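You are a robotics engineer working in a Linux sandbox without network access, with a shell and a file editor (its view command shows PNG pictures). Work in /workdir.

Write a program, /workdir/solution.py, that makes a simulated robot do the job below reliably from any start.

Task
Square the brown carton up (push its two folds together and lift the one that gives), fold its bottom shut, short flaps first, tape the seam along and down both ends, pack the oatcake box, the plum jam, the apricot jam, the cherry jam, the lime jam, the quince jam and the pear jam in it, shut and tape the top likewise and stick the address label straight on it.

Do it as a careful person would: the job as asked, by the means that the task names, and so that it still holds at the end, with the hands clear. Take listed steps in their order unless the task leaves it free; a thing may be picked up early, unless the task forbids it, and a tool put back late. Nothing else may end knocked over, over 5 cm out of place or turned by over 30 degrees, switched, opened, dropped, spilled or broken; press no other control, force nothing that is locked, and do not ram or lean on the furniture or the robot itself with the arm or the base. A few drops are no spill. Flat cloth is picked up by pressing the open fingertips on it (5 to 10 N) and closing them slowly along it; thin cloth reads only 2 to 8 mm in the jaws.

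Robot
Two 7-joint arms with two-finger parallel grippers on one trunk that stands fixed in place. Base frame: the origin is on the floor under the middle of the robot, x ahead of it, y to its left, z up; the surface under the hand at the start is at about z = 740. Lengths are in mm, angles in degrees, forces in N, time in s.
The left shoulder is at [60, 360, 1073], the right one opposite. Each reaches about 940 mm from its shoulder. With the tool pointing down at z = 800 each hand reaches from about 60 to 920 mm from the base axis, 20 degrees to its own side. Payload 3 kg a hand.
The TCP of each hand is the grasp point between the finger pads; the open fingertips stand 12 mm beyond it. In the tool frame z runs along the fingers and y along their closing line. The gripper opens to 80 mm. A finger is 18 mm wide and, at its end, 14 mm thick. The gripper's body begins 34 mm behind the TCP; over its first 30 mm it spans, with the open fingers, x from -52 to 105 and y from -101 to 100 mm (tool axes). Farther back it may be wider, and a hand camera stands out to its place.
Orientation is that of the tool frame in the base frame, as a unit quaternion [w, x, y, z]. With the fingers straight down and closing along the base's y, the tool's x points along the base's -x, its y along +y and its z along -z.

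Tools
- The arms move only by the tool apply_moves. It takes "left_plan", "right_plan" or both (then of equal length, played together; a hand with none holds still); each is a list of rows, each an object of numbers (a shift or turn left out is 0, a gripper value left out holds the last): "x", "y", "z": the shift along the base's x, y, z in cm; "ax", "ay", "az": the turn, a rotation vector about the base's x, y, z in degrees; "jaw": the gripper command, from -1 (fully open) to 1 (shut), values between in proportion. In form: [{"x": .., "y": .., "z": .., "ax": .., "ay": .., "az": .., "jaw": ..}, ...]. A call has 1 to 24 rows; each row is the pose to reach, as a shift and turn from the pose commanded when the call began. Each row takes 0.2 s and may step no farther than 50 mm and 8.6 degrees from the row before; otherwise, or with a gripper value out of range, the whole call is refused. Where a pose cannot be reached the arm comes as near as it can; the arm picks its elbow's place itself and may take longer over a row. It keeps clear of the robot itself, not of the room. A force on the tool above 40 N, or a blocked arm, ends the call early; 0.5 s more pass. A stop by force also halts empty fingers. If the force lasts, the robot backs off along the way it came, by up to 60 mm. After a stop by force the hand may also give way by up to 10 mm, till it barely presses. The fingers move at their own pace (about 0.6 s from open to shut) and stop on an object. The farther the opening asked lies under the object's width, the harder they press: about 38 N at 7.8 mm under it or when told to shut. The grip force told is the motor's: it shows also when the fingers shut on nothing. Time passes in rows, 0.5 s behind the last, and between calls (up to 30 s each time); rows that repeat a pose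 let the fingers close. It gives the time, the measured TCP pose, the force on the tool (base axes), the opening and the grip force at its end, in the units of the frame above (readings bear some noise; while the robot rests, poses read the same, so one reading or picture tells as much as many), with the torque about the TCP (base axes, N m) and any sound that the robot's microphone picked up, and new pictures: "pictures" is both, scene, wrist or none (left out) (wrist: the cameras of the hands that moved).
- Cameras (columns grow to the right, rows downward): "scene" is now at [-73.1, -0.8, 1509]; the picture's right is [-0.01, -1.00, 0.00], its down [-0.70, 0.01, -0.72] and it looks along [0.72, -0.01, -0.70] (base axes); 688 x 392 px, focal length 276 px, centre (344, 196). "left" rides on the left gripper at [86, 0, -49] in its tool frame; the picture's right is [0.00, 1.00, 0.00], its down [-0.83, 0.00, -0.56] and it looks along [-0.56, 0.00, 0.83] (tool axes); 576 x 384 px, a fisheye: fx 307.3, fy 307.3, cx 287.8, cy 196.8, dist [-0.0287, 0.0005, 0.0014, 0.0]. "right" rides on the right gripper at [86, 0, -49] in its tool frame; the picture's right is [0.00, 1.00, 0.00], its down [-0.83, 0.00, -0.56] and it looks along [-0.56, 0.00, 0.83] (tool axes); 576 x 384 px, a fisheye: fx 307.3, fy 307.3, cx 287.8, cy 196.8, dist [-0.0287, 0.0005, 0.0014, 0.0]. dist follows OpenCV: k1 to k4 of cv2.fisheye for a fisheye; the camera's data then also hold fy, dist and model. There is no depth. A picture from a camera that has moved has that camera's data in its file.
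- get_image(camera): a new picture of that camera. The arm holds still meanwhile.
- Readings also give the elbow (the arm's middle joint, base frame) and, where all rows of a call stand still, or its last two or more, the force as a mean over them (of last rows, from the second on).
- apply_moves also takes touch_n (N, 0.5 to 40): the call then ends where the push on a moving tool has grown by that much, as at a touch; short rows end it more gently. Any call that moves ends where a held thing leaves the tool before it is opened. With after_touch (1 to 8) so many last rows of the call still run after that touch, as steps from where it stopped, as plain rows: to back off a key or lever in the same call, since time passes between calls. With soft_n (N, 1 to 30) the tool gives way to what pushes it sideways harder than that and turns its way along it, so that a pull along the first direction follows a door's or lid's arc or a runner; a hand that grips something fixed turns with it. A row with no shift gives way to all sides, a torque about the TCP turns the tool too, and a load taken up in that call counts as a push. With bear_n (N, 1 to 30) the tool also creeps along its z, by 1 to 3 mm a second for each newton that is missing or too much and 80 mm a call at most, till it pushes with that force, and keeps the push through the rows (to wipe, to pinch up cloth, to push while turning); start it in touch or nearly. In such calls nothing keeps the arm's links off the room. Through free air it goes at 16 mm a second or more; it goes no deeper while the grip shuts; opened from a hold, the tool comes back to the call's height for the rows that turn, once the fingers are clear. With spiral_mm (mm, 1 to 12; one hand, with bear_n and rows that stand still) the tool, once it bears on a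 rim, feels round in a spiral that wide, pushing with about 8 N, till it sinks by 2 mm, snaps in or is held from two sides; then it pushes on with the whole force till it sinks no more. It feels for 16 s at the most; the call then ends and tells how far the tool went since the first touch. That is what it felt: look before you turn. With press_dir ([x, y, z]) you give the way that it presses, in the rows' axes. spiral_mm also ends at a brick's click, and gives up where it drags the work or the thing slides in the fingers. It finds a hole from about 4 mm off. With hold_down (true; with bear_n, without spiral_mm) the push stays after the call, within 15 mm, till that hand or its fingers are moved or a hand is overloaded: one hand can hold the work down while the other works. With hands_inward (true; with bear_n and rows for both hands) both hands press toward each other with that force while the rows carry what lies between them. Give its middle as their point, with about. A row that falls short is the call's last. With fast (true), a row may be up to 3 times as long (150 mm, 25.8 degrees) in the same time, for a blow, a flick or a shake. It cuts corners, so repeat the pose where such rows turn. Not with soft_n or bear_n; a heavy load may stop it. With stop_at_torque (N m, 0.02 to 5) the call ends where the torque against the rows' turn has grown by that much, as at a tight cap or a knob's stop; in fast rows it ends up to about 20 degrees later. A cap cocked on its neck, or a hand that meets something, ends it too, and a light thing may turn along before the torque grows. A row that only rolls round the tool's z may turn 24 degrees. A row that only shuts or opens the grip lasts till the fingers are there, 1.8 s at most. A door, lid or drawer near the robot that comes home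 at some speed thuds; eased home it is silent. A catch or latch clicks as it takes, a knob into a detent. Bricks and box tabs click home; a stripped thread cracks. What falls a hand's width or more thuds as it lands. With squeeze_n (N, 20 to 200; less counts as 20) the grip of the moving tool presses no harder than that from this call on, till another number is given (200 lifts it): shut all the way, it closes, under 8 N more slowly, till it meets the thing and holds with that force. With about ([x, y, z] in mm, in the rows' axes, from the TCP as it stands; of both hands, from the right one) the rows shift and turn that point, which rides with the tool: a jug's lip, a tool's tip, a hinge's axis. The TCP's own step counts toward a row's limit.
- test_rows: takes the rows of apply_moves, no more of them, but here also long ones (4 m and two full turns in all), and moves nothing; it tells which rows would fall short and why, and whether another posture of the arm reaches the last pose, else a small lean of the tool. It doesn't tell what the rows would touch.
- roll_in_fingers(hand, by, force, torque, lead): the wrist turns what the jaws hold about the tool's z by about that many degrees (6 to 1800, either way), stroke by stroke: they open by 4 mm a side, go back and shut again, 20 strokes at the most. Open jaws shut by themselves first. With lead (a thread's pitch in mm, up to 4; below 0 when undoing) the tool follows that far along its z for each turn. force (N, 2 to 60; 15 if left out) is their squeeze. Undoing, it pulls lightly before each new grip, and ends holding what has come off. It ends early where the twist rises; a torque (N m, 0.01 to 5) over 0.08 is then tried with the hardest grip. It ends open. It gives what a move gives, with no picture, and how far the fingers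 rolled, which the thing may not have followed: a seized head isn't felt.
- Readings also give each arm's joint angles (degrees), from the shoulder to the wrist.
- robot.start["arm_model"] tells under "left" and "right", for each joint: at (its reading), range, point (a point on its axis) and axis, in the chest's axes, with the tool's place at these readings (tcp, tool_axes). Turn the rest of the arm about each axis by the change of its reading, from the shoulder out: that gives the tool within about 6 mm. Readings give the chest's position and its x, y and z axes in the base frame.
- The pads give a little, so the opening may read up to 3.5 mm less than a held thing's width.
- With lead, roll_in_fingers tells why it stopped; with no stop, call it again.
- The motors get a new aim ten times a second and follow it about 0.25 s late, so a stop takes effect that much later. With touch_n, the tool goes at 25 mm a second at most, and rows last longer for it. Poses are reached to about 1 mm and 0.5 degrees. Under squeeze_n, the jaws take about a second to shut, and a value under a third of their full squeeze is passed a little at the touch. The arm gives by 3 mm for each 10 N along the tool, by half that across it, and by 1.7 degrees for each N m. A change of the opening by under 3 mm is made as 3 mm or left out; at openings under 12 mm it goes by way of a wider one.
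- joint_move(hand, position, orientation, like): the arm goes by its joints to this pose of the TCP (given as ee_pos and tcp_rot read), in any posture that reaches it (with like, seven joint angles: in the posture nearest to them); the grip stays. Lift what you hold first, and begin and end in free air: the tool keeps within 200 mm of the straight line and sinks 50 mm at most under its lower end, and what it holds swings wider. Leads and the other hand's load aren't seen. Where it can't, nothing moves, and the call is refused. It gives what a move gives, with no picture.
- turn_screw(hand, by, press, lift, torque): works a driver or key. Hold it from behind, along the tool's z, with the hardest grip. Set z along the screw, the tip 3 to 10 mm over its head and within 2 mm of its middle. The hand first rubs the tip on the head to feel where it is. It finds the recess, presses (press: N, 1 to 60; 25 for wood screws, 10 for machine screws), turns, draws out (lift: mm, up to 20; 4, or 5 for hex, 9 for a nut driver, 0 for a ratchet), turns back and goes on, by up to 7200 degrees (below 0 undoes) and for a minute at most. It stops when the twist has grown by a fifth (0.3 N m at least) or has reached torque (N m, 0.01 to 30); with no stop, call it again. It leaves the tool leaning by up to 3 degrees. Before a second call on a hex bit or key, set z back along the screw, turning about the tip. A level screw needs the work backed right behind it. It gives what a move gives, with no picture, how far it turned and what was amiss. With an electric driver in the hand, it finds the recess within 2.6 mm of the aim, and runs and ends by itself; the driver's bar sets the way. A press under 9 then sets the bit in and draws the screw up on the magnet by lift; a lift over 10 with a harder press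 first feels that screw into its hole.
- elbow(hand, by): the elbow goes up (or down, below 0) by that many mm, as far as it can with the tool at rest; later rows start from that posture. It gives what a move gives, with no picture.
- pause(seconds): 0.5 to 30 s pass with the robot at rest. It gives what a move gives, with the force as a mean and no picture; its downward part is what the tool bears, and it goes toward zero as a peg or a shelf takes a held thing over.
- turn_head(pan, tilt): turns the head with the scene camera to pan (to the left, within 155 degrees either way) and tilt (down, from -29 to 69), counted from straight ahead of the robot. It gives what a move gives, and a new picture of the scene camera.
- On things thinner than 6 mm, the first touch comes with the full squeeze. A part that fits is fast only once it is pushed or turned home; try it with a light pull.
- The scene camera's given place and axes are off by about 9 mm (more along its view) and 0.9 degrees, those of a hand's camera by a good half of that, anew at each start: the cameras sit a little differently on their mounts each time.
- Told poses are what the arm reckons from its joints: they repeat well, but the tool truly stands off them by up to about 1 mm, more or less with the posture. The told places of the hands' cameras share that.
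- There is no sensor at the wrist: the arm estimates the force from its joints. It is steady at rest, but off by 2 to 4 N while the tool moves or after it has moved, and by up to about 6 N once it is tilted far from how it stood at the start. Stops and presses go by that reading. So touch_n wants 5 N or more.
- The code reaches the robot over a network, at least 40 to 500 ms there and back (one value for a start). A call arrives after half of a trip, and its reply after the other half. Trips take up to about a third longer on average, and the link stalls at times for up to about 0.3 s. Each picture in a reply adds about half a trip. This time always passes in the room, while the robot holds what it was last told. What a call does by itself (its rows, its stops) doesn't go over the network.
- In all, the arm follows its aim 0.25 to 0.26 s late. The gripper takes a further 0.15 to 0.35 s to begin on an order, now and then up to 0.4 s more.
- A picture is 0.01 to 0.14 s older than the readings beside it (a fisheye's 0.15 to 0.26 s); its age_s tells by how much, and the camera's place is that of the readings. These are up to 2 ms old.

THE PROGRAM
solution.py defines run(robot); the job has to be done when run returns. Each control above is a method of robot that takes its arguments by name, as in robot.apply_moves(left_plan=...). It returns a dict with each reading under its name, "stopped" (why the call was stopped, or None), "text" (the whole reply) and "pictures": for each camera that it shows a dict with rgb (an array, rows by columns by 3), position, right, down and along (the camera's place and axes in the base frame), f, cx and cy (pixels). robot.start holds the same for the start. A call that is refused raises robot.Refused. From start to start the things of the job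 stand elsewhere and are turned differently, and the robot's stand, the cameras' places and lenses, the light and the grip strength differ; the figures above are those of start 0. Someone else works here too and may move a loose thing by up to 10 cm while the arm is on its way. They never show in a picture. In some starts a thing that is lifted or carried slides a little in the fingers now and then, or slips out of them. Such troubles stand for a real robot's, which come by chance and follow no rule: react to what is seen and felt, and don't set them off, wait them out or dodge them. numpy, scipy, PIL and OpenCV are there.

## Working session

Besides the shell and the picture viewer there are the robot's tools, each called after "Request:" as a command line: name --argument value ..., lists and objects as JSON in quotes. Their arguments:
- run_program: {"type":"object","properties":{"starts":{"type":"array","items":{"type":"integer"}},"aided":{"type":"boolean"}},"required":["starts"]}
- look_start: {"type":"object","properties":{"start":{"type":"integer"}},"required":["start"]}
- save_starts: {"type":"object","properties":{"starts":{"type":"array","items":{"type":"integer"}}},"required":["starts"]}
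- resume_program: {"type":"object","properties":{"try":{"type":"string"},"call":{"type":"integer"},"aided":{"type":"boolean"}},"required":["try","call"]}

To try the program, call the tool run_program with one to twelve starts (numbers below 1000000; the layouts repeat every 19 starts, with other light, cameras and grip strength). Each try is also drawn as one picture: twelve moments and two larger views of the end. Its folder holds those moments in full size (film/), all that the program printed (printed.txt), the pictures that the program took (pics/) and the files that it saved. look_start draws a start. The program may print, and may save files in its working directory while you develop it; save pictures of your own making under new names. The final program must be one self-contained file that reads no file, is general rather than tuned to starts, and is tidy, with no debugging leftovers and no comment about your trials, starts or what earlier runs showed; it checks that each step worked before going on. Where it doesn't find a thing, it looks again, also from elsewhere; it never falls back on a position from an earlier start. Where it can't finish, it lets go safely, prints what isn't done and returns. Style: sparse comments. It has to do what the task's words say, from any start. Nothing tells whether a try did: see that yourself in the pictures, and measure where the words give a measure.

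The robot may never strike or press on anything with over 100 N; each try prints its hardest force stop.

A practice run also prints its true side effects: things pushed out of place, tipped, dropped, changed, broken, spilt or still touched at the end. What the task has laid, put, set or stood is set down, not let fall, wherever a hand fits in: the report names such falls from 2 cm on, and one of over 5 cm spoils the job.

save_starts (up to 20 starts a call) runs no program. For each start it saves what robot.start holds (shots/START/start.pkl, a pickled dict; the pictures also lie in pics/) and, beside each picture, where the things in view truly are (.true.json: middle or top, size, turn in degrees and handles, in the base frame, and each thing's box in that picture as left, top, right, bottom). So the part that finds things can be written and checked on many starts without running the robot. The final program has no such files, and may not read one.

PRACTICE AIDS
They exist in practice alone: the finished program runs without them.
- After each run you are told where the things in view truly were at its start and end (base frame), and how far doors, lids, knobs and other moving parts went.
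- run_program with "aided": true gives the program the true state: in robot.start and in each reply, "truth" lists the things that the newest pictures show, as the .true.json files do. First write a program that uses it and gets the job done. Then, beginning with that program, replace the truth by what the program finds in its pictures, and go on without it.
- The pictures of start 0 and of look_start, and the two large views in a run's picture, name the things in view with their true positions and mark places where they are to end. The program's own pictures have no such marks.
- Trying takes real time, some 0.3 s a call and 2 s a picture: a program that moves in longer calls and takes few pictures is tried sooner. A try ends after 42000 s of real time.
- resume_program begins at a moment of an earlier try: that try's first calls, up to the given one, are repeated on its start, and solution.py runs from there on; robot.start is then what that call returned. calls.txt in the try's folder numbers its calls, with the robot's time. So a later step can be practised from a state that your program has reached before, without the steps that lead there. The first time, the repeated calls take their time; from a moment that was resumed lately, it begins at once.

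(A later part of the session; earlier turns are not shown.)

```bash
cd /workdir/src; wc -l p*.py; cat p6_job.py
```

```text
  299 p1_core.py
  320 p2_view.py
  180 p3_pilot.py
  229 p4_moves.py
  117 p5_carton.py
  755 p6_job.py
 1900 total
# ---------------------------------------------------------------- the job

SURVEY = ((20, 300, 1080, 0, 0), (130, 220, 1040, 55, 8), (100, 370, 940, 0, 8),
          (170, 340, 1080, -90, 12), (240, 330, 1020, -170, 8))
CAMERA = vec(86, 0, -49)
SHOULDERS = {h: vec(60, side * 360, 1073) for h, side in SIDES.items()}
TURN_UP = dict(low=TABLE + 88.5, high=TABLE + 135.5, rolls=(30, -60), dips=(12, 12), carry=TABLE + 172)
TURN_OVER = dict(low=TABLE + 107, high=TABLE + 82, rolls=(180, 0), dips=(-12, -3, -.1, -.1, .1, .1, 4, 13), carry=TABLE + 180)
SPREAD, HALF_SHUT, SHUT = [-58, -58, -18, -18], [87, 87, 44, 44], [90] * 4
# Jars at one end of the carton: x, y, the hand's yaw, its pitch on the jar, and the jar's tilt on the way in.
SLOTS = (56, 79, 0, -6, 16), (-56, 79, 180, -6, 16), (0, 72, 0, -12, 0)
TAPING_POSTURE = vec(61, 4, -42, 139, -156, 53, -4)
LOOKS = {BOX: [BOX, FALLEN_BOX], FALLEN_BOX: [BOX, FALLEN_BOX], FALLEN_JAR: [JAR]}
WIDTHS = {JAR: [49], FALLEN_JAR: [49, 63], BOX: [39], FALLEN_BOX: [59], GUN: [22]}
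PITCHES = 0, 15, -15, 30, -30, 42, -42, -52
RAISING = [(vec(12, 0, TABLE + 25), Ry(lean) @ Rz(yaw) @ DOWN, opening)
           for opening in (80, 68) for lean, yaw in ((48, 0), (35, 180), (25, 180))]
BY_NECK, BY_TAIL = 14, 28                    # the hand's pitch on the tape gun, to carry it and to drag it


def stretch(hand, p, R):
    """How far the wrist must at least be from the shoulder; 719 is a straight arm."""
    x, y, z = (p - SHOULDERS[hand]) @ R
    return np.hypot(np.hypot(x, y) - 88, z - 210)


def footprint(frame, path):
    """The places on the table over which a hand comes lower than the goods' tops."""
    P = np.concatenate([frame.points(p + hand_points(w) @ R.T) for p, R, w in path])
    return P[P[:, 2] < JAR_TOP + 15] * (1, 1, 0) + UP * TABLE


def floor(frame, length, width):
    return np.array([frame.at(x, y, TABLE) for x in np.linspace(-length, length, 9) for y in np.linspace(-width, width, 9)])


def grasps(kind, pitches, cants=(0,)):
    """Ways to hold a thing, in its own frame."""
    if kind is GUN:
        return [(vec(-80 * (pitch == BY_TAIL), 0, TABLE + 29), Ry(-pitch) @ DOWN, 56) for pitch in pitches]
    openings = [opening for opening in (80, 64) if opening > max(WIDTHS[kind]) + 12]
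    yaws = range(0, 360, {JAR: 10, FALLEN_JAR: 90}.get(kind, 180))
    return [(Rz(yaw) @ vec(-6 * np.sign(pitch) * (abs(pitch) > 45), 0, kind.top - 3 - np.clip(abs(pitch) - 12, 0, 30) / 6),
             Rz(yaw) @ Rx(cant) @ Ry(-pitch) @ DOWN, opening)
            for opening, pitch, cant, yaw in product(openings, pitches, cants, yaws)]


def within_reach(gun):
    """Where a tape gun that lies there has to be drawn, along its handle, before it can be lifted."""
    places = [gun.moved(-d, 0) for d in range(0, 150, 10)]
    return min(places, key=lambda place: max(703, stretch(RIGHT, *place.pose(*grasps(GUN, [BY_NECK])[0])[:2])))


class Job:
    def __init__(self, robot):
        self.robot, self.bot = robot, Pilot(robot)
        self.green, self.mounts = {}, {h: np.zeros(6) for h in SIDES}
        self.held, self.gun_home, self.views = {}, None, []

    # ---- looking

    def look(self, *hands):
        """Views from hands' cameras. Pictures lag, so the arms first come to rest."""
        self.bot.rest()
        pictures = {h: self.robot.get_image(camera=h)['pictures'][h] for h in hands}
        for h, picture in pictures.items():
            if h not in self.green:
                self.green[h] = table_colour(picture)
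        return [View(picture, self.green[h], self.mounts[h]) for h, picture in pictures.items()]

    def survey(self):
        bot = self.bot
        bot.table, bot.half_width = find_table([View(p, table_colour(p), np.zeros(6)) for p in self.robot.start['pictures'].values()])
        views = {h: [] for h in SIDES}
        for shift in (0, 0, 0, 0, 0), (20, -70, 50, 25, 0), (-20, 40, 30, -25, 0):
            for x, y, z, yaw, pitch in np.add(SURVEY, shift):
                bot.travel({h: [(vec(x, s * y, z), Rz(s * yaw) @ Ry(pitch) @ DOWN, 80)] for h, s in SIDES.items()}, bot.table)
                for h, view in zip(SIDES, self.look(*SIDES)):
                    views[h].append(view)
            if self.take_stock(views):
                return self.settle()
        raise Trouble('not all things are in sight')

    def take_stock(self, views):
        """Finds the things of the job in both hands' views. Tells whether all are there."""
        bot, every = self.bot, views[LEFT] + views[RIGHT]
        area = bot.table.moved(300, 0), 760, 1240
        self.box, self.label, self.gun, self.carton = (Thing(k, k.search(every, *area)[0][1]) for k in (BOX, LABEL, GUN, FLAT))
        bot.things = [self.box, self.label, self.gun, self.carton]

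        def lids():
            found = JAR.search(every, bot.table.moved(230, 0), 500, 1200, count=12)
            return [Frame(f.x, f.y, 0) for score, f in found if score > JAR.least and bot.gap(f.at(0, 0, TABLE)) > 12]

        self.mounts = calibrate(views, lids()[:6])
        bot.table, bot.half_width = find_table(every)
        jars = [Thing(JAR, f) for f in (JAR.fit(every, f) for f in lids()) if f][:6]
        frames = [thing.kind.fit(every, thing.frame) for thing in bot.things]
        if len(jars) < 6 or None in frames:
            return False
        for thing, frame in zip(bot.things, frames):
            thing.frame = frame
        self.goods = [self.box] + name_jams(every, jars)
        bot.things += jars
        return True

    def settle(self):
        x = self.bot.table.x + 92
        y = -3 - .6 * (x - 620)
        spare = np.clip(y - self.bot.table.y + self.bot.half_width - 475, 0, 25)
        self.work = Frame(x, y - spare, -6 - spare / 6)
        self.slide = self.best_slide()

    def sightings(self, kind, thing, views, size):
        """Places near a thing's last one that look like a kind and are not taken, as (score, frame)."""
        return [(score, f) for score, f in kind.search(views, thing.frame, size + 160, size + 160, count=4)
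                if score > kind.least and f.distance(thing.frame) < size / 2 and self.bot.gap(f.at(0, 0, kind.top - 15), thing) > 5]

    def refind(self, thing, views, size=260, kinds=None):
        """Finds a thing at or near its last place. Tells whether it was found."""
        for kind in kinds or LOOKS.get(thing.kind, [thing.kind]):
            for place in [thing.frame] * (kind is GUN) + [f for _, f in self.sightings(kind, thing, views, size)]:
                frame = kind.fit(views, place)
                if frame and (kind is not BOX or plain_top(views, frame)):
                    thing.become(kind, frame)
                    return True
        return False

    def find_fallen(self, jar, views):
        for score, frame in self.sightings(FALLEN_JAR, jar, views, 400):
            if score > JAR.search(views, frame, 120, 120)[0][0]:
                jar.become(FALLEN_JAR, frame)
                return True
        return False

    def look_at(self, hand, frame, z, back, yaw):
        self.bot.travel({hand: [(vec(min(frame.x - back, 760), np.clip(frame.y, -380, 440), z), Rz(yaw) @ DOWN, 80)]})
        return self.look(hand)

    def look_for(self, hand, thing):
        """Looks for a thing from several sides. A fallen jar is stood up; the box may stay on its side."""
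        for post in 2 * [(960, 50, 0), (1040, 110, 30), (1040, 110, -30)]:
            views = self.look_at(hand, thing.frame, *post)
            if thing.kind in (JAR, FALLEN_JAR) and self.find_fallen(thing, views):
                if self.find_fallen(thing, self.look_at(hand, thing.frame, 960, 0, 0)) and self.stand_up(hand, thing):
                    return
            elif self.refind(thing, views, 400):
                return
        raise Trouble(f'the {thing.name} is not to be found')

    def inspect(self, shape, angles):
        """Looks at the carton from its ends and finds its place and the angles of its shape."""
        for higher in 0, 90, 150:
            z = max(shape(angles)[..., 2].max() + 110, TABLE + 290) + higher
            posts = {h: self.carton.frame.pose((0, side * 250, z), crosswise(side, 14)) for h, side in SIDES.items()}
            self.bot.travel({h: [(np.clip(p, (0, -330, 0), (760, 400, 2000)), R, 80)] for h, (p, R) in posts.items()})
            self.views = self.look(*SIDES)
            frame, found, match = self.fit_carton(shape, angles, range(0, 139, 6) if shape is lying else range(-72, 91, 6))
            if match > .45:
                self.carton.frame, self.carton.blocks = frame, bounds(shape(found))
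                return found
        raise Trouble('the carton is not as it should be')

    def fit_carton(self, shape, angles, choices=()):
        return fit_carton(self.views, self.carton.frame, shape, angles, choices)

    # ---- picking and placing

    def choose(self, hand, options, thing):
        """The best of some (frame, grasp) pairs for a hand, or None."""
        bot, ranked = self.bot, []
        for rank, (frame, grasp) in enumerate(options):
            p, R, opening = frame.pose(*grasp)
            room = min(bot.room_along(hand, [(p + UP * z, R) for z in (0, 20, 50, 100)], opening=opening, skip=thing),
                       (p + BODY @ R.T)[:, 2].min() - TABLE - 10)
            twist = abs(lean_and_yaw(hand, R) - lean_and_yaw(hand, bot.aim[hand][1]))[2]
            if room > 2 and stretch(hand, p, R) < 716:
                ranked.append((min(room, 20) - max(0, stretch(hand, p, R) - 670) / 3 - twist / 25
                               - norm(lean_and_yaw(hand, R)[:2]) / 3 + opening / 4, rank))
        best = [options[rank] for _, rank in sorted(ranked, reverse=True)[:16]]
        for first_try in True, False:
            for frame, grasp in best:
                if bot.plan(hand, [frame.pose(*offset(grasp, 0, 0, z)) for z in (45, 0, 45)]).margin > 5:
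                    return frame, grasp
            if best and first_try:
                bot.draw_back(hand)
        return None

    def pick(self, hand, thing, pitches, cants=(0,), lift=88):
        """Looks at a thing from close by and takes it. Tells if there was a way to."""
        bot = self.bot
        for _ in range(6):
            choice = self.choose(hand, [(thing.frame, g) for g in grasps(thing.kind, pitches, cants)], thing)
            if choice is None:
                return False
            kind, (planned, grasp) = thing.kind, choice
            bot.travel({hand: [offset(grasp, 0, 0, z) for z in (45, 0, 45)]}, planned)
            height = max(45, 94 - grasp[1][2] @ CAMERA) + 60 * (BY_TAIL in pitches)
            bot.glide({hand: planned.pose(*offset(grasp[:2], 0, 0, height))})
            if not self.refind(thing, self.look(hand)):
                self.look_for(hand, thing)
                continue
            if thing.kind is not GUN:
                thing.frame = thing.frame.moved(0, 0, wrap(planned.yaw - thing.frame.yaw) if thing.kind is JAR
                                                else 180 * round(wrap(planned.yaw - thing.frame.yaw) / 180))
            if thing.kind is kind and thing.frame.distance(planned) < 10 and abs(wrap(thing.frame.yaw - planned.yaw)) < 8:
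                if self.take(hand, thing, grasp, lift):
                    return True
        raise Trouble(f'the {thing.name} cannot be picked up')

    def take(self, hand, thing, grasp, lift=88):
        bot = self.bot
        widths, squeeze = vec(*WIDTHS[thing.kind]), 200 if thing.kind is GUN else 20
        bot.play({hand: [offset(grasp, 0, 0, 30)]}, thing.frame)
        if bot.feel(hand, thing.frame.at(*grasp[0]), 9) or abs(bot.grip(hand, 0, squeeze_n=squeeze) - widths).min() > 6:
            bot.grip(hand, grasp[2])
            bot.shift({hand: UP * 45}, step=20)
            return False
        bot.things.remove(thing)
        closing = grasp[1][:, 1]
        grasp = grasp[0], turn(np.degrees(np.cross(closing, unit(closing * (1, 1, 0))))) @ grasp[1], grasp[2]
        self.held[hand] = thing, grasp
        bot.load[hand] = (thing.corners() - grasp[0]) @ grasp[1]
        bot.shift({hand: UP * lift}, step=16)
        return True

    def put(self, hand, frame, pose, way, play, clear, blind):
        """Lowers what a hand holds by some offsets from a pose till it stands, and lets go. Tells if there was room."""
        bot = self.bot
        over = offset(pose[:2], *way[0][:2], clear)
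        bot.travel({hand: [over, pose[:2], over]}, frame)
        if blind:
            bot.play({hand: [offset(over, 0, 0, -blind)]}, frame, step=12, rest=1)
        bot.feel(hand, frame.points(pose[0] + way), 7)
        if bot.pose(hand)[0][2] > pose[0][2] + 18:
            bot.play({hand: [over]}, frame, step=20)
            return False
        self.let_go(hand, play, clear)
        return True

    def let_go(self, hand, play, clear):
        bot = self.bot
        bot.grip(hand, min(80, bot.width(hand) + play))
        del self.held[hand]
        bot.load[hand] = np.zeros((0, 3))
        bot.shift({hand: UP * 30}, step=12)
        bot.shift({hand: UP * (clear - 25)})

    def put_on_table(self, hand, *zones):
        """Stands what a hand holds outside the first zone that leaves a place, else where it came from.
        Tells if it has moved."""
        thing, grasp = self.held[hand]
        for zone in *zones, None:
            places = [thing.frame] if zone is None else self.free_places(hand, thing, zone)
            while choice := self.choose(hand, [(f, (*grasp[:2], self.bot.width(hand) + 18)) for f in places], thing):
                if self.put(hand, choice[0], grasp, [-3 * UP], 14, 88, 0):
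                    thing.frame = choice[0]
                    self.bot.things.append(thing)
                    return zone is not None
                places = [f for f in places if f.distance(choice[0]) > 70]
        raise Trouble(f'no place for the {thing.name}')

    def stand_up(self, hand, jar):
        """Stands a fallen jar up, or else lays it where there is room for that. Tells if it stands."""
        for left in 3, 2, 1, 0:
            raising = self.choose(hand, [(jar.frame, g) for g in RAISING], jar)
            if raising or not (left and self.thin_out(jar.frame, 100)):
                break
        choice = raising or self.choose(hand, [(jar.frame, g) for g in grasps(FALLEN_JAR, PITCHES)], jar)
        require(choice, f'the {jar.name} has fallen out of reach')
        _, R, opening = grasp = choice[1]
        self.bot.travel({hand: [offset(grasp, 0, 0, z) for z in (60, 0, 60)]}, jar.frame)
        if not self.take(hand, jar, grasp):
            return False
        zone = floor(self.work, 110, 200)
        if raising:
            jar.become(JAR, jar.frame)
            self.held[hand] = jar, (vec(0, 0, TABLE + 44), Ry(-90) @ R, opening)
        else:
            zone = np.r_[zone, floor(self.bot.table.moved(200, SIDES[hand] * (self.bot.half_width - 35)), 200, 35)]
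< truncated lines 289-451 >
...(places, key=lambda place: -place[0]):
            if len(apart) < 9 and all(f.distance(g) > 30 for g in apart):
                apart.append(f)
        return [f.moved(0, 0, yaw) for f in apart for yaw in turns]

    # ---- the steps

    def begin(self, legs, *args, hands=SIDES, like=None, frame=None):
        """Travels to where a manoeuvre on the carton starts; gives its legs, ready to play."""
        legs = {h: legs(SIDES[h], *args) for h in hands}
        self.bot.travel({h: sum(legs[h], []) for h in hands}, frame or self.carton.frame, like)
        return [dict(zip(hands, leg)) for leg in zip(*legs.values())]

    def back_out(self):
        for shift in (0, 10, 25), (0, 20, 15), (0, 0, 100):
            with suppress(Stopped):
                self.bot.shift({h: vec(*shift) * (1, side, 1) for h, side in SIDES.items()}, self.carton.frame, step=12)

    def perform(self, legs, *args, steps):
        """Plays a manoeuvre of both hands, and backs out of it if they are stopped."""
        try:
            for leg, step in zip(self.begin(legs, *args), steps):
                with suppress(Slipped):
                    self.bot.play(leg, self.carton.frame, step=step, degrees=8, rest=2)
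        except Stopped:
            self.back_out()

    def square(self):
        angle = 0
        for _ in range(4):
            try:
                self.open_out(angle)
            except Stopped:
                self.back_out()
            angle = self.inspect(lying, [85])[0]
            if abs(angle - 90) < 14:
                return
            angle = 0 if angle < 6 else min(angle, 80)
            self.make_room(footprint(self.carton.frame, sum(opening_legs(1, angle, (0, 0, 0)) + opening_legs(-1, angle, (0, 0, 0)), [])))
        raise Trouble('the carton does not stay square')

    def open_out(self, angle):
        """Opens the carton well past square, since its creases spring back."""
        bot = self.bot
        for last_try in False, False, True:
            frame, slide = self.carton.frame, (0, 0, 0) if angle else self.slide
            down, meet, lift, let_go, *_ = self.begin(opening_legs, angle, slide)
            bot.play(down, frame, step=20)
            if angle or last_try or lies_flat_at(self.look(*SIDES), frame):
                break
            self.inspect(lying, [0])
            self.slide = self.best_slide()
            self.look_over()
            self.make_room(self.squaring_zone())
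        bot.play(meet, frame, step=8)
        bot.play(lift, frame, step=5, degrees=4, rest=2)
        self.carton.frame = frame.moved(*slide).moved(0, 25 * (1 - cos(angle)) - 47)
        sunk = bot.press({RIGHT: -UP}, lambda: bot.force(RIGHT)[2], 9, 2, 12)
        over, to_stop, back = ({RIGHT: leg} for leg in opening_legs(-1, angle, slide, sunk)[4:])
        bot.play({LEFT: let_go[LEFT]}, frame, step=25)
        bot.play(over, frame, step=6, rest=1)
        with suppress(Stopped):
            bot.play(to_stop, frame, step=5, touch_n=10)
        bot.play(back, frame, step=10)

    def tumble(self, how, shape, angles):
        """Takes the carton between both hands, turns it and sets it down at the work place."""
        bot = self.bot
        for _ in range(3):
            frame = self.carton.frame
            self.make_room(self.tumbling_zone(frame, how))
            with suppress(Stopped):
                over, near, meet, carry, release, away = self.begin(
                    lambda side: tumbling_legs(side, frame, self.work, **how), frame=BASE)
                bot.play(over, step=30)
                bot.play(near, step=10)
                bot.play(meet, step=4)
                bot.play({h: [clasp(side, frame, how['low'], how['rolls'][0], how['dips'][0])] for h, side in SIDES.items()},
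                         step=3, rest=2)
                if (bot.force(LEFT) - bot.force(RIGHT)) @ frame.R[:, 1] / 2 > 9:
                    break
            self.back_out()
            self.inspect(shape, angles)
        else:
            raise Trouble('the hands get no hold on the carton')
        bot.play(carry, step=14, degrees=6)
        self.carton.frame = self.work
        try:
            bot.play(release, step=3)
            bot.play(away)
        except Stopped:
            self.back_out()

    def shut(self, shape, rim, angles):
        """Folds the short flaps in, then the long ones over them, creasing each so that it stays."""
        creased = False
        for _ in range(9):
            angles = self.inspect(shape, angles)
            short, long = min(angles[:2]), min(angles[2:])
            if creased and short > 70 and long > 35:
                return
            creased = short > 70 and long > 23
            if creased:
                self.perform(crease_long_legs, rim, steps=(40, 8, 10, 30))
                angles = HALF_SHUT
            elif short > 35:
                self.perform(tuck_legs, rim, steps=(40, 8, 40, 40, 8, 20))
                angles = [85, 85, 33, 33]
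            else:
                self.perform(crease_short_legs, rim, short - 2, steps=(40, 12, 25))
                angles = [50, 50, *angles[2:]]
        raise Trouble('the flaps do not stay folded')

    def tape(self, shape, rim):
        angles = HALF_SHUT
        for _ in range(2):
            if self.carton.frame.distance(self.work) > 10 or abs(self.carton.frame.yaw - self.work.yaw) > 2.5:
                self.tumble(dict(low=rim - 20, high=rim - 20, rolls=(0, 0), dips=(12, 12), carry=rim - 20), shape, angles)
                self.inspect(shape, angles)
            self.run_tape(shape, rim)
            angles = self.inspect(shape, SHUT)
            if min(angles[2:]) > 78 and tape_gaps(self.views, self.carton.frame, rim + LID) == 0:
                return
        raise Trouble('the tape does not hold the seam')

    def run_tape(self, shape, rim):
        bot, frame = self.bot, self.carton.frame

        def path(lean):
            return [GUN_HANGS] + [frame.pose(*w) for w in sum(taping_legs(-1, rim + LID, lean), [])]

        def lean_from(postures):
            leans = np.arange(np.interp(bot.squeeze(RIGHT), (24, 34), (50, 36)), 20, -5)
            return next((lean for lean in leans if (bot.trace(RIGHT, postures, densify(path(lean)))[1] > 10).any()), 18)

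        def get_ready():
            self.take_gun()
            behind, push, off = self.begin(trimming_legs, hands=[LEFT], frame=BASE)
            bot.travel({RIGHT: path(lean_from(bot.postures(RIGHT, *GUN_HANGS)))}, like=TAPING_POSTURE)
            lean = lean_from(bot.joints(RIGHT)[None])
            bot.play(behind, step=25)
            bot.play(push, step=8, rest=2)
            bot.play(off, step=25)
            bot.load[RIGHT] = (self.gun.corners() - self.held[RIGHT][1][0]) @ GUN_HOLD
            bot.play({RIGHT: taping_legs(-1, rim + LID, lean)[0]}, frame, step=25)
            return lean

        lean = self.handle(RIGHT, get_ready)
        down, meet, up = ({RIGHT: leg} for leg in taping_legs(-1, rim + LID, lean)[1:4])
        near, shut, ease, aside, back, lower, stay, rise, leave = self.begin(hold_legs, rim, hands=[LEFT])
        bot.play(near, frame)
        bot.play(shut, frame, rest=2)
        self.carton.blocks = bounds(shape(SHUT))
        bot.play(down, frame, step=25, rest=2)
        tare = bot.force(RIGHT)[2]
        bot.play(meet, frame, step=4, rest=2)
        bot.play(up, frame, step=5, degrees=3, rest=2)
        sink = bot.press({RIGHT: -UP}, lambda: bot.force(RIGHT)[2] - tare, 9, 5.6, 10)
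        first, second, corner, end, cut, away = ({RIGHT: leg} for leg in taping_legs(-1, rim + LID, lean, sink)[4:])
        bot.play(first, frame, step=8, rest=2)
        bot.play(ease, frame, step=4)
        bot.play(aside, frame)
        bot.play(second, frame, step=8, degrees=4, rest=2)
        bot.play(back, frame)
        bot.play(lower, frame)
        bot.play(stay, frame, step=5, rest=2)
        bot.play(corner, frame, step=5, rest=2)
        bot.play(end, frame, step=5, rest=2)
        bot.play(cut, frame, step=8, degrees=3)
        bot.play(rise, frame)
        bot.mind_elbow(LEFT, leave[LEFT], frame)
        bot.play(leave, frame)
        self.handle(RIGHT, lambda: RIGHT in self.held and bot.play(away, frame))
        self.return_gun()

    def spread(self):
        """Bends the top flaps outward, so that the hands fit in."""
        self.make_room(floor(self.work, 135, 205))
        angles = [0] * 4
        for _ in range(6):
            angles = self.inspect(TOP_UP, angles)
            if max(angles[:2]) > -42:
                self.perform(spread_short_legs, steps=(25, 10, 25))
                angles = [*SPREAD[:2], *angles[2:]]
            elif max(angles[2:]) > -11:
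                self.perform(spread_long_legs, steps=(25, 10, 25))
                angles = SPREAD
            else:
                return
        raise Trouble('the top flaps do not stay open')

    def pack(self):
        """The box goes in the middle, and three jars at each end."""
        slots = {side: list(SLOTS) for side in SIDES.values()}
        for thing in self.goods:
            hand = self.hand_for(thing)
            side = SIDES[hand] if slots[SIDES[hand]] else -SIDES[hand]
            x, *slot = (28, 0, 0, 0, 0) if thing is self.box else slots[side].pop(0)
            require(any(self.handle(hand, lambda: self.stow(hand, thing, side, x + dx, *slot)) for dx in (0, -4, 4)),
                    f'the {thing.name} does not go in')

    def stow(self, hand, thing, side, x, y, yaw, pitch, tilt):
        bot, frame = self.bot, self.carton.frame
        self.fetch(hand, thing, pitch)
        if thing is self.box:
            pose, way = (vec(x, y, thing.kind.top + 1), DOWN), [-3 * UP]
        else:
            lean = Rx(side * 10) @ Rz(yaw) @ Ry(-tilt)
            foot = vec(x, side * y, TABLE + 8 + 25 * norm(lean[2, :2]))
            pose = foot + lean @ UP * (self.held[hand][1][0][2] - TABLE), lean @ Ry(-pitch) @ DOWN
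            # A tilted jar is not pressed down, or its foot slides. The middle one goes in where there is most room.
            way = [UP] if tilt else [(0, side * (WIDTHS[self.box.kind][0] / 2 - 37), 14), (0, 0, 14), -3 * UP]
        stowed = self.put(hand, frame, pose, way, 7, 190, 120)
        if stowed:
            bot.travel({hand: [(vec(0, SIDES[hand] * 250, TABLE + 290), DOWN, 80)]}, frame)
        else:
            self.put_on_table(hand, floor(frame, 110, 200))
            self.inspect(TOP_UP, SPREAD)
        return stowed

    def peel_label(self):
        bot = self.bot
        near, scoop, peel, lift = peeling_legs()
        for _ in range(4):
            planned = self.label.frame = Frame(self.label.frame.x, self.label.frame.y, wrap(self.label.frame.yaw, 180, bot.table.yaw))
            bot.travel({LEFT: [(*w, 26) for w in near + scoop + lift]}, planned)
            bot.play({LEFT: near}, planned)
            if not self.refind(self.label, self.look(LEFT)):
                self.look_for(LEFT, self.label)
            elif self.label.frame.distance(planned) < 10:
                frame = self.label.frame.moved(0, 0, 180 * round((planned.yaw - self.label.frame.yaw) / 180))
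                bot.play({LEFT: scoop}, frame, step=5, rest=1)
                bot.grip(LEFT, 0, squeeze_n=20)
                with suppress(Slipped):
                    bot.play({LEFT: peel}, frame, step=4)
                bot.play({LEFT: lift}, frame, step=15)
                if not self.refind(self.label, self.look(LEFT)):
                    return
        raise Trouble('the label does not come off its stand')

    def lay_label(self):
        bot, frame = self.bot, self.carton.frame
        bot.load[LEFT] = np.array([(0, 0, 110)])
        _, over, pin, unpin = self.begin(pinning_legs, hands=[RIGHT])
        near, lay, off, away = self.begin(labelling_legs, hands=[LEFT])
        bot.play(near, frame, step=15, rest=3)
        with suppress(Slipped):
            bot.play(lay, frame, step=6, rest=1)
        bot.load[LEFT] = np.zeros((0, 3))
        bot.play(over, frame, step=20)
        bot.play(pin, frame, step=5, rest=2)
        bot.grip(LEFT, 12)
        bot.play(off, frame, step=5)
        bot.play(away, frame, step=15)
        bot.play(unpin, frame, step=20)

    def stick_label(self):
        bot = self.bot
        self.peel_label()
        for _ in range(3):
            self.lay_label()
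            if place := self.find_stuck_label():
                break
        require(place, 'the label is not on the carton')
        spots = [(vec(x, 0, RIM + LID + 12), Rz(90 * np.sign(place.yaw)).T @ crosswise(1, 0), 30) for x in (-38, 0, 38)]
        bot.travel({LEFT: [offset(w, 0, 0, z) for w in spots for z in (30, 0)]}, place)
        for spot in spots:
            bot.play({LEFT: [offset(spot, 0, 0, 12)]}, place)
            require(bot.feel(LEFT, place.at(*spot[0]) - 6 * UP, 7), 'the label is not pressed on')
            bot.shift({LEFT: 14 * UP}, step=10)
        place = self.find_stuck_label()
        require(place and abs(wrap(place.yaw - self.carton.frame.yaw, 90)) < 8, 'the label is not straight')

    def find_stuck_label(self):
        self.inspect(TOP_UP, SHUT)
        return STUCK_LABEL.fit(self.views, STUCK_LABEL.search(self.views, self.carton.frame, 260, 320)[0][1])

    def steps(self):
        return (('looking round', self.survey),
                ('making room', lambda: self.make_room(self.squaring_zone())),
                ('squaring the carton', self.square),
                ('standing it bottom up', lambda: self.tumble(TURN_UP, lying, [85])),
                ('shutting the bottom', lambda: self.shut(BOTTOM_UP, HIGH_RIM, [0] * 4)),
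                ('taping the bottom', lambda: self.tape(BOTTOM_UP, HIGH_RIM)),
                ('turning it over', lambda: self.tumble(TURN_OVER, BOTTOM_UP, SHUT)),
                ('spreading the top flaps', self.spread),
                ('packing', self.pack),
                ('shutting the top', lambda: self.shut(TOP_UP, RIM, SPREAD)),
                ('taping the top', lambda: self.tape(TOP_UP, RIM)),
                ('sticking the label on', self.stick_label),
                ('drawing the hands back', self.look_over))

    def give_up(self):
        """Sets down what the hands hold and draws them back."""
        def set_down(hand):
            self.put_on_table(hand, *[floor(self.work, 110, 200)] * (self.held[hand][0] is not self.gun))

        for hand, act in [*product(self.held, [set_down]), *product(SIDES, [self.bot.draw_back])]:
            with suppress(Trouble, self.robot.Refused):
                act(hand)


def run(robot):
    job = Job(robot)
    names, steps = zip(*job.steps())
    for i, step in enumerate(steps):
        try:
            step()
        except Exception as trouble:
            print(f'Stopped: {trouble}. Not done:', ', '.join(names[i:]))
            job.give_up()
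            return
    print('The carton is packed, taped and labelled.')
```

```bash
cd /workdir/src; cat p2_view.py
```

```text
# ---------------------------------------------------------------- cameras

def ramp(value, zero, one):
    return np.clip((value - zero) / (one - zero), 0, 1)


def log_colours(rgb):
    """Redness and blueness against green, and brightness."""
    r, g, b = np.log(cv2.GaussianBlur(rgb, (0, 0), .7) + 3).transpose(2, 0, 1)
    return np.dstack([r - g, b - g, g])


def table_colour(picture):
    """The largest greenish surface in a picture; all colours are judged against it."""
    colours = log_colours(cv2.blur(np.asarray(picture['rgb'], np.float32), (5, 5))).reshape(-1, 3)
    colours = colours[colours[:, 2] > 3.8]
    green = np.median(colours[colours[:, 0] < np.percentile(colours[:, 0], 8)], 0)
    for _ in range(4):
        green = np.median(colours[(abs(colours - green)[:, :2] < .05).all(1)], 0)
    return green


COLOURS = {
    'green': lambda r, b, light: ramp(abs(r), .11, .06) * ramp(b, .12, .06) * ramp(light, -1.5, -1.2),
    'solid': lambda r, b, light: ramp(np.hypot(r, b), .08, .16),
    'gold': lambda r, b, light: np.maximum(ramp(r, .14, .26) * ramp(b, -.3, -.42) * ramp(b, -1.05, -.9),
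                                           ramp(light, .45, .6) * ramp(b - r, -.08, -.2)),
    'yellow': lambda r, b, light: ramp(r, .1, .22) * ramp(b, -.75, -.98),
    'brown': lambda r, b, light: ramp(r - b / 2, .2, .36) * ramp(b, -.95, -.75),
    'blue': lambda r, b, light: ramp(b - r / 2, .22, .42),
    'white': lambda r, b, light: ramp(light, -.05, .25) * ramp(b, -.02, .05) * ramp(r, .03, .1),
}


class View:
    """A picture with its camera; mount is the camera's true shift and turn from its told place."""

    def __init__(self, picture, green, mount):
        self.rgb = np.asarray(picture['rgb'], np.float32)
        self.colours = (log_colours(self.rgb) - green).astype(np.float32)
        self.fields = {}
        self.focal = vec(picture['f'], picture.get('fy', picture['f']))
        self.centre = vec(picture['cx'], picture['cy'])
        self.dist = picture['dist'] if picture.get('model') == 'fisheye' else None
        self.told = vec(*picture['position']), Rotation.from_matrix(
            np.c_[picture['right'], picture['down'], picture['along']]).as_matrix()
        self.seat(mount)
        self.clear = np.ones(self.rgb.shape[:2], np.float32)
        if self.dist is not None:
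            v, u = np.indices(self.clear.shape)
            off = abs(u - self.centre[0])
            self.clear[(v > self.centre[1] + 58) & (off > 75) | (np.hypot(off, v - self.centre[1]) > 310)] = 0

    def seat(self, mount):
        self.position = self.told[0] + self.told[1] @ mount[:3]
        self.axes = self.told[1] @ turn(mount[3:])

    def bend(self, t):
        return 1 + sum(k * t ** (2 * i + 2) for i, k in enumerate(self.dist))

    def project(self, P):
        Q = (P - self.position) @ self.axes
        if self.dist is None:
            return self.centre + self.focal * Q[..., :2] / np.maximum(Q[..., 2:], 1e-6)
        r = np.hypot(Q[..., :1], Q[..., 1:2]) + 1e-9
        t = np.arctan2(r, Q[..., 2:])
        return self.centre + self.focal * Q[..., :2] * t * self.bend(np.minimum(t, 1.4)) / r

    def rays(self, pixels):
        flat = (pixels - self.centre) / self.focal
        t = r = np.linalg.norm(flat, axis=-1, keepdims=True) + 1e-9
        for _ in range(4):
            t = r / self.bend(t)
        return np.concatenate([flat / r * np.sin(t), np.cos(t)], -1) @ self.axes.T

    def field(self, colour):
        if colour not in self.fields:
            self.fields[colour] = COLOURS[colour](*self.colours.transpose(2, 0, 1)).astype(np.float32)
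        return self.fields[colour]

    def edges(self, pixels, outward, colour, reach):
        """Where a colour ends along these lines in the picture, and how clearly."""
        steps = np.arange(-reach - 4, reach + 4.1, .5)
        lines = pixels[:, None] + outward[:, None] * steps[:, None]
        profile = sample(self.field(colour), lines)
        drop = cv2.filter2D(profile, -1, vec(*[1] * 6, 0, 0, 0, *[-1] * 6)[None] / 6) - abs(steps) / reach / 12
        drop[:, abs(steps) > reach] = -1
        rough = drop.argmax(1)
        rows = np.arange(len(pixels))
        change = np.linalg.norm(np.gradient(cv2.blur(sample(self.rgb, lines), (3, 1)), axis=1), axis=2)
        weights = change ** 3 * np.exp(-((steps - steps[rough, None]) / 2) ** 2) + 1e-9
        found = pixels + outward * ((weights @ steps) / weights.sum(1))[:, None]
        return found, drop[rows, rough] * sample(self.clear, found[None])[0]


def sample(image, pixels):
    pixels = pixels.astype(np.float32)
    return cv2.remap(image, pixels[..., 0], pixels[..., 1], cv2.INTER_LINEAR)


def overhead(views, colour, frame, xs, ys, z):
    """A map of one colour at one height, the mean of all views, and where it is seen at all."""
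    P = frame.points(np.dstack([*np.meshgrid(xs, ys), np.full((len(ys), len(xs)), z)]))
    total, seen = 0, 0
    for view in views:
        pixels, rays = view.project(P), view.position - P
        weight = sample(view.clear, pixels) * ramp(rays[..., 2] / np.linalg.norm(rays, axis=2), .2, .9) ** 2
        total, seen = total + weight * sample(view.field(colour), pixels), seen + weight
    return (total / np.maximum(seen, 1e-3)).astype(np.float32), seen > 1e-3


def normals(view, P, along, out):
    """The picture's unit directions across an edge, pointing to the side of out."""
    pixels = view.project(P)
    across = (view.project(P + along) - pixels) @ np.array([[0, 1], [-1, 0]])
    across *= np.sign(((view.project(P + out) - pixels) * across).sum(1, keepdims=True))
    return pixels, across / (np.linalg.norm(across, axis=1, keepdims=True) + 1e-9)


# ---------------------------------------------------------------- things on the table

def disc(x, y, z, radius):
    N = np.array([vec(cos(a), sin(a), 0) for a in range(0, 360, 10)])
    return vec(x, y, z) + radius * N, N


def oblong(x, y, z, length, width, trim=5):
    P, N = [], []
    for angle, half, side in ((0, length, width), (90, width, length), (180, length, width), (270, width, length)):
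        for t in np.linspace(trim - side / 2, side / 2 - trim, max(3, min(24, int(side / 5)))):
            P.append(vec(x, y, z) + Rz(angle) @ vec(half / 2, t, 0))
            N.append(Rz(angle)[:, 0])
    return np.array(P), np.array(N)


class Kind:
    """How a thing looks from above (rims of one colour) and the room it takes.

    A rim that is not flat counts only where it faces away from the camera.
    A block is (x, y, half length, half width, corner radius, top).
    It is found where it has the least score, as has its mark, and half of each rim lies within some pixels of an edge."""

    def __init__(self, name, colour, rims, flat, yaws, blocks, least=.4, within=2.2, mark=None):
        self.name, self.colour, self.rims, self.yaws, self.blocks = name, colour, rims, yaws, blocks
        self.least, self.within, self.mark = least, within, mark
        self.P, self.N = (np.concatenate(parts) for parts in zip(*rims))
        self.rim = np.concatenate([np.full(len(rim[0]), k) for k, rim in enumerate(rims)])
        self.flat = np.array(flat)[self.rim]
        self.top = self.P[:, 2].mean()

    def stencil(self, yaw, cell):
        half = int(np.linalg.norm(self.P[:, :2], axis=1).max() / cell) + 6
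        mask = np.zeros((2 * half + 1,) * 2, np.uint8)
        for P, _ in self.rims:
            cv2.fillPoly(mask, [np.int32(((P @ Rz(yaw).T)[:, :2] / cell + half) * 16)], 1, shift=4)
        inner = cv2.erode(mask, np.ones((3, 3)))
        ring = cv2.dilate(mask, np.ones((9, 9))) - cv2.dilate(mask, np.ones((3, 3)))
        return (inner / inner.sum() - ring / ring.sum()).astype(np.float32)

    def scores(self, views, frame, xs, ys):
        plan, _ = overhead(views, self.colour, frame, xs, ys, self.top)
        scores = np.array([cv2.filter2D(plan, -1, self.stencil(yaw, xs[1] - xs[0]), borderType=cv2.BORDER_CONSTANT)
                           for yaw in self.yaws])
        return np.minimum(scores, self.mark.scores(views, frame, xs, ys)) if self.mark else scores

    def search(self, views, frame, length, width, count=1, cell=3):
        """The best places for it in an oblong round a frame, as (score, frame)."""
        xs, ys = np.arange(-length / 2, length / 2, cell), np.arange(-width / 2, width / 2, cell)
        scores, found = self.scores(views, frame, xs, ys), []
        for _ in range(count):
            k, j, i = np.unravel_index(scores.argmax(), scores.shape)
            found.append((float(scores[k, j, i]), frame.moved(xs[i], ys[j], self.yaws[k])))
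            scores[:, np.hypot(*np.meshgrid(xs - xs[i], ys - ys[j])) < 42] = -1
        return found

    def sightings(self, view, frame, reach):
        """Rim points with the pixels where they are seen; which points these are, and which were looked for."""
        P, N = frame.points(self.P), self.N @ frame.R.T
        pixels, outward = normals(view, P, np.cross(UP, N), N)
        rays = P - view.position
        rays /= np.linalg.norm(rays, axis=1, keepdims=True)
        due = (self.flat | ((rays * N).sum(1) > -.05)) & (rays[:, 2] < -.3) & (sample(view.clear, pixels[None])[0] > .9)
        found, strength = view.edges(pixels, outward, self.colour, reach)
        good = due & (strength > .4)
        return (self.P[good], found[good], outward[good]), good, due

    def fit(self, views, frame, reaches=(10, 5, 3)):
        """Moves a frame onto the rims in the pictures. Gives it, or None unless each rim matches."""
        for reach in reaches:
            seen, good, due = zip(*(self.sightings(view, frame, reach) for view in views))
            if np.sum(good) < 8:
                return None
            result = least_squares(
                lambda x: np.concatenate([misses(view, frame.moved(*x), *s) for view, s in zip(views, seen)]),
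                np.zeros(3 if len(self.yaws) > 1 else 2), loss='cauchy', f_scale=reach / 4)
            frame = frame.moved(*result.x)
        matched, wanted = self.rim[np.nonzero(good)[1]][abs(result.fun) < self.within], self.rim[np.nonzero(due)[1]]
        if all((matched == k).sum() > max(4, (wanted == k).sum() / 2) for k in range(len(self.rims))):
            return frame
        return None


def misses(view, frame, P, found, outward):
    return ((view.project(frame.points(P)) - found) * outward).sum(1)


def plain_top(views, box):
    """Whether the oatcake box shows its top, not a printed side."""
    return overhead(views, 'yellow', box, np.arange(-42, 43, 2), np.arange(-14, 15, 2), BOX.top)[0].mean() > .88


JAR_TOP, LABEL_TOP = TABLE + 64, TABLE + 75
JAR = Kind('jar', 'gold', [disc(0, 0, JAR_TOP, 22.1)], [False], [0], [(0, 0, 0, 0, 25, JAR_TOP)])
LID_ON_EDGE = Kind('lid', 'gold', [oblong(28, 0, TABLE + 25, 10, 40, 1)], [True], range(-180, 180, 6), [])
FALLEN_JAR = Kind('jar', 'solid', [oblong(3, 0, TABLE + 25, 56, 44)], [True], LID_ON_EDGE.yaws,
                  [(0, 0, 32, 25, 0, TABLE + 50)], least=.55, mark=LID_ON_EDGE)
BOX = Kind('oatcake box', 'yellow', [oblong(0, 0, TABLE + 60, 100, 40)], [False], range(-90, 90, 5),
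           [(0, 0, 50, 20, 0, TABLE + 60)])
FALLEN_BOX = Kind('oatcake box', 'solid', [oblong(0, 0, TABLE + 40, 100, 60)], [False], BOX.yaws,
                  [(0, 0, 50, 30, 0, TABLE + 40)])
LABEL = Kind('label', 'white', [oblong(0, 0, LABEL_TOP, 114, 76)], [True], range(-90, 90, 5),
             [(26, 0, 59, 60, 0, LABEL_TOP), (0, 0, 57, 38, 0, LABEL_TOP)], least=.6, within=6)
STUCK_LABEL = Kind('label', 'white', [oblong(0, 0, TABLE + 105, 114, 76)], [True], range(-90, 90, 5), [])
GUN = Kind('tape gun', 'blue', [oblong(-44.4, 0, TABLE + 43.7, 131, 21, 7), disc(79, 27, TABLE + 55, 37)], [False, True],
           range(-180, 180, 5),
           [(-46, 0, 64, 11, 0, TABLE + 45), (79, 26, 0, 0, 55, TABLE + 58), (155, -25, 30, 10, 12, TABLE + 55)])
FLAT = Kind('flat carton', 'brown', [oblong(0, 0, TABLE + 9, 268, 410)], [False], range(-60, 60, 2),
            [(0, 0, 136, 205, 0, TABLE + 14)])


class Thing:
    def __init__(self, kind, frame):
        self.name = kind.name
        self.become(kind, frame)

    def become(self, kind, frame):
        self.kind, self.frame, self.blocks = kind, frame, kind.blocks

    def corners(self):
        return np.array([(x + i * (length + radius * .85), y + j * (width + radius * .85), z)
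                         for x, y, length, width, radius, top in self.blocks
                         for i in (-1, 0, 1) for j in (-1, 0, 1) for z in (TABLE, top)])

    def gap(self, P):
        Q = self.frame.local(P)
        gap = np.inf
        for x, y, length, width, radius, top in self.blocks:
            beside = np.linalg.norm(np.maximum(abs(Q[..., :2] - (x, y)) - (length, width), 0), axis=-1) - radius
            over = Q[..., 2] - top
            gap = np.minimum(gap, np.where((beside > 0) & (over > 0), np.hypot(beside, over), np.maximum(beside, over)))
        return gap


def find_table(views):
    """The frame at the middle of the table's near edge, with x into the table, and its half width."""
    xs, ys = np.arange(-200, 1500, 5), np.arange(-1300, 1300, 5)
    plan, _ = overhead(views, 'green', BASE, xs, ys, TABLE)
    mask = cv2.morphologyEx(np.uint8(cv2.blur(plan, (3, 3)) > .5), cv2.MORPH_OPEN, np.ones((7, 7)))
    _, parts, stats, _ = cv2.connectedComponentsWithStats(mask)
    j, i = np.nonzero((stats[:, cv2.CC_STAT_AREA] > 1500)[parts] & (mask > 0))
    if not len(i):
        raise Trouble('no table in sight')
    P = np.c_[xs[i], ys[j], 0 * i]
    rect = cv2.minAreaRect(np.float32(P[:, :2]))
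    frame = Frame(0, 0, wrap(rect[2], 90, about=bearing(rect[0])))
    low, high = frame.local(P).min(0), frame.local(P).max(0)
    return frame.moved(low[0], (low[1] + high[1]) / 2), (high[1] - low[1]) / 2


def calibrate(views, jars):
    """Finds how each hand's camera sits on its mount from the jars' lids, seen from all sides."""
    hands = list(views)
    spread = np.tile(vec(4, 4, 4, .4, .4, .4), len(hands))
    x = np.r_[0 * spread, np.ravel([(f.x, f.y) for f in jars])]

    def place(x):
        for hand, mount in zip(hands, x[:len(spread)].reshape(-1, 6)):
            for view in views[hand]:
                view.seat(mount)
        return [Frame(*xy, 0) for xy in x[len(spread):].reshape(-1, 2)]

    def residuals(x):
        frames = place(x)
        return np.concatenate([x[:len(spread)] / spread] + [misses(view, frames[k], *s) / 2 for view, k, s in seen])

    seen = []
    for view in sum(views.values(), []):
        for k, rough in enumerate(jars):
            score, frame = JAR.search([view], rough, 96, 96)[0]
            frame = JAR.fit([view], frame) if score > .5 and frame.distance(rough) < 22 else None
            if frame is not None:
                seen.append((view, k, JAR.sightings(view, frame, 3)[0]))
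    for scale in (5, .7):
        x = least_squares(residuals, x, loss='cauchy', f_scale=scale, x_scale='jac').x
    place(x)
    return dict(zip(hands, x[:len(spread)].reshape(-1, 6)))


JAMS = {'plum': (.30, .08, -1.35), 'apricot': (.42, -.40, -.83), 'cherry': (.53, -.03, -1.15),
        'lime': (-.03, -.40, -.64), 'quince': (.60, -.16, -.96), 'pear': (.19, -.41, -.42)}


def name_jams(views, jars):
    """Names the jars by the colour under their lids, and gives them in the order of packing."""
    costs = []
    for jar in jars:
        P, N = disc(jar.frame.x, jar.frame.y, JAR_TOP - 19, 24)
        colours = [np.mean(list(JAMS.values()), 0)]
        for view in views:
            rays = (view.position - P) / np.linalg.norm(view.position - P, axis=1, keepdims=True)
            pixels = view.project(P)[None]
            seen = ((rays * N).sum(1) > .4) & (rays[:, 2] > .55) & (sample(view.clear, pixels)[0] > .9)
            colours += list(sample(view.colours, pixels)[0][seen])
        costs.append((((np.median(colours, 0) - list(JAMS.values())) * (1, 1, .4)) ** 2).sum(1))
    jars = [jars[i] for i in linear_sum_assignment(np.transpose(costs))[1]]
    for jar, name in zip(jars, JAMS):
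        jar.name = name + ' jam'
    return jars
```

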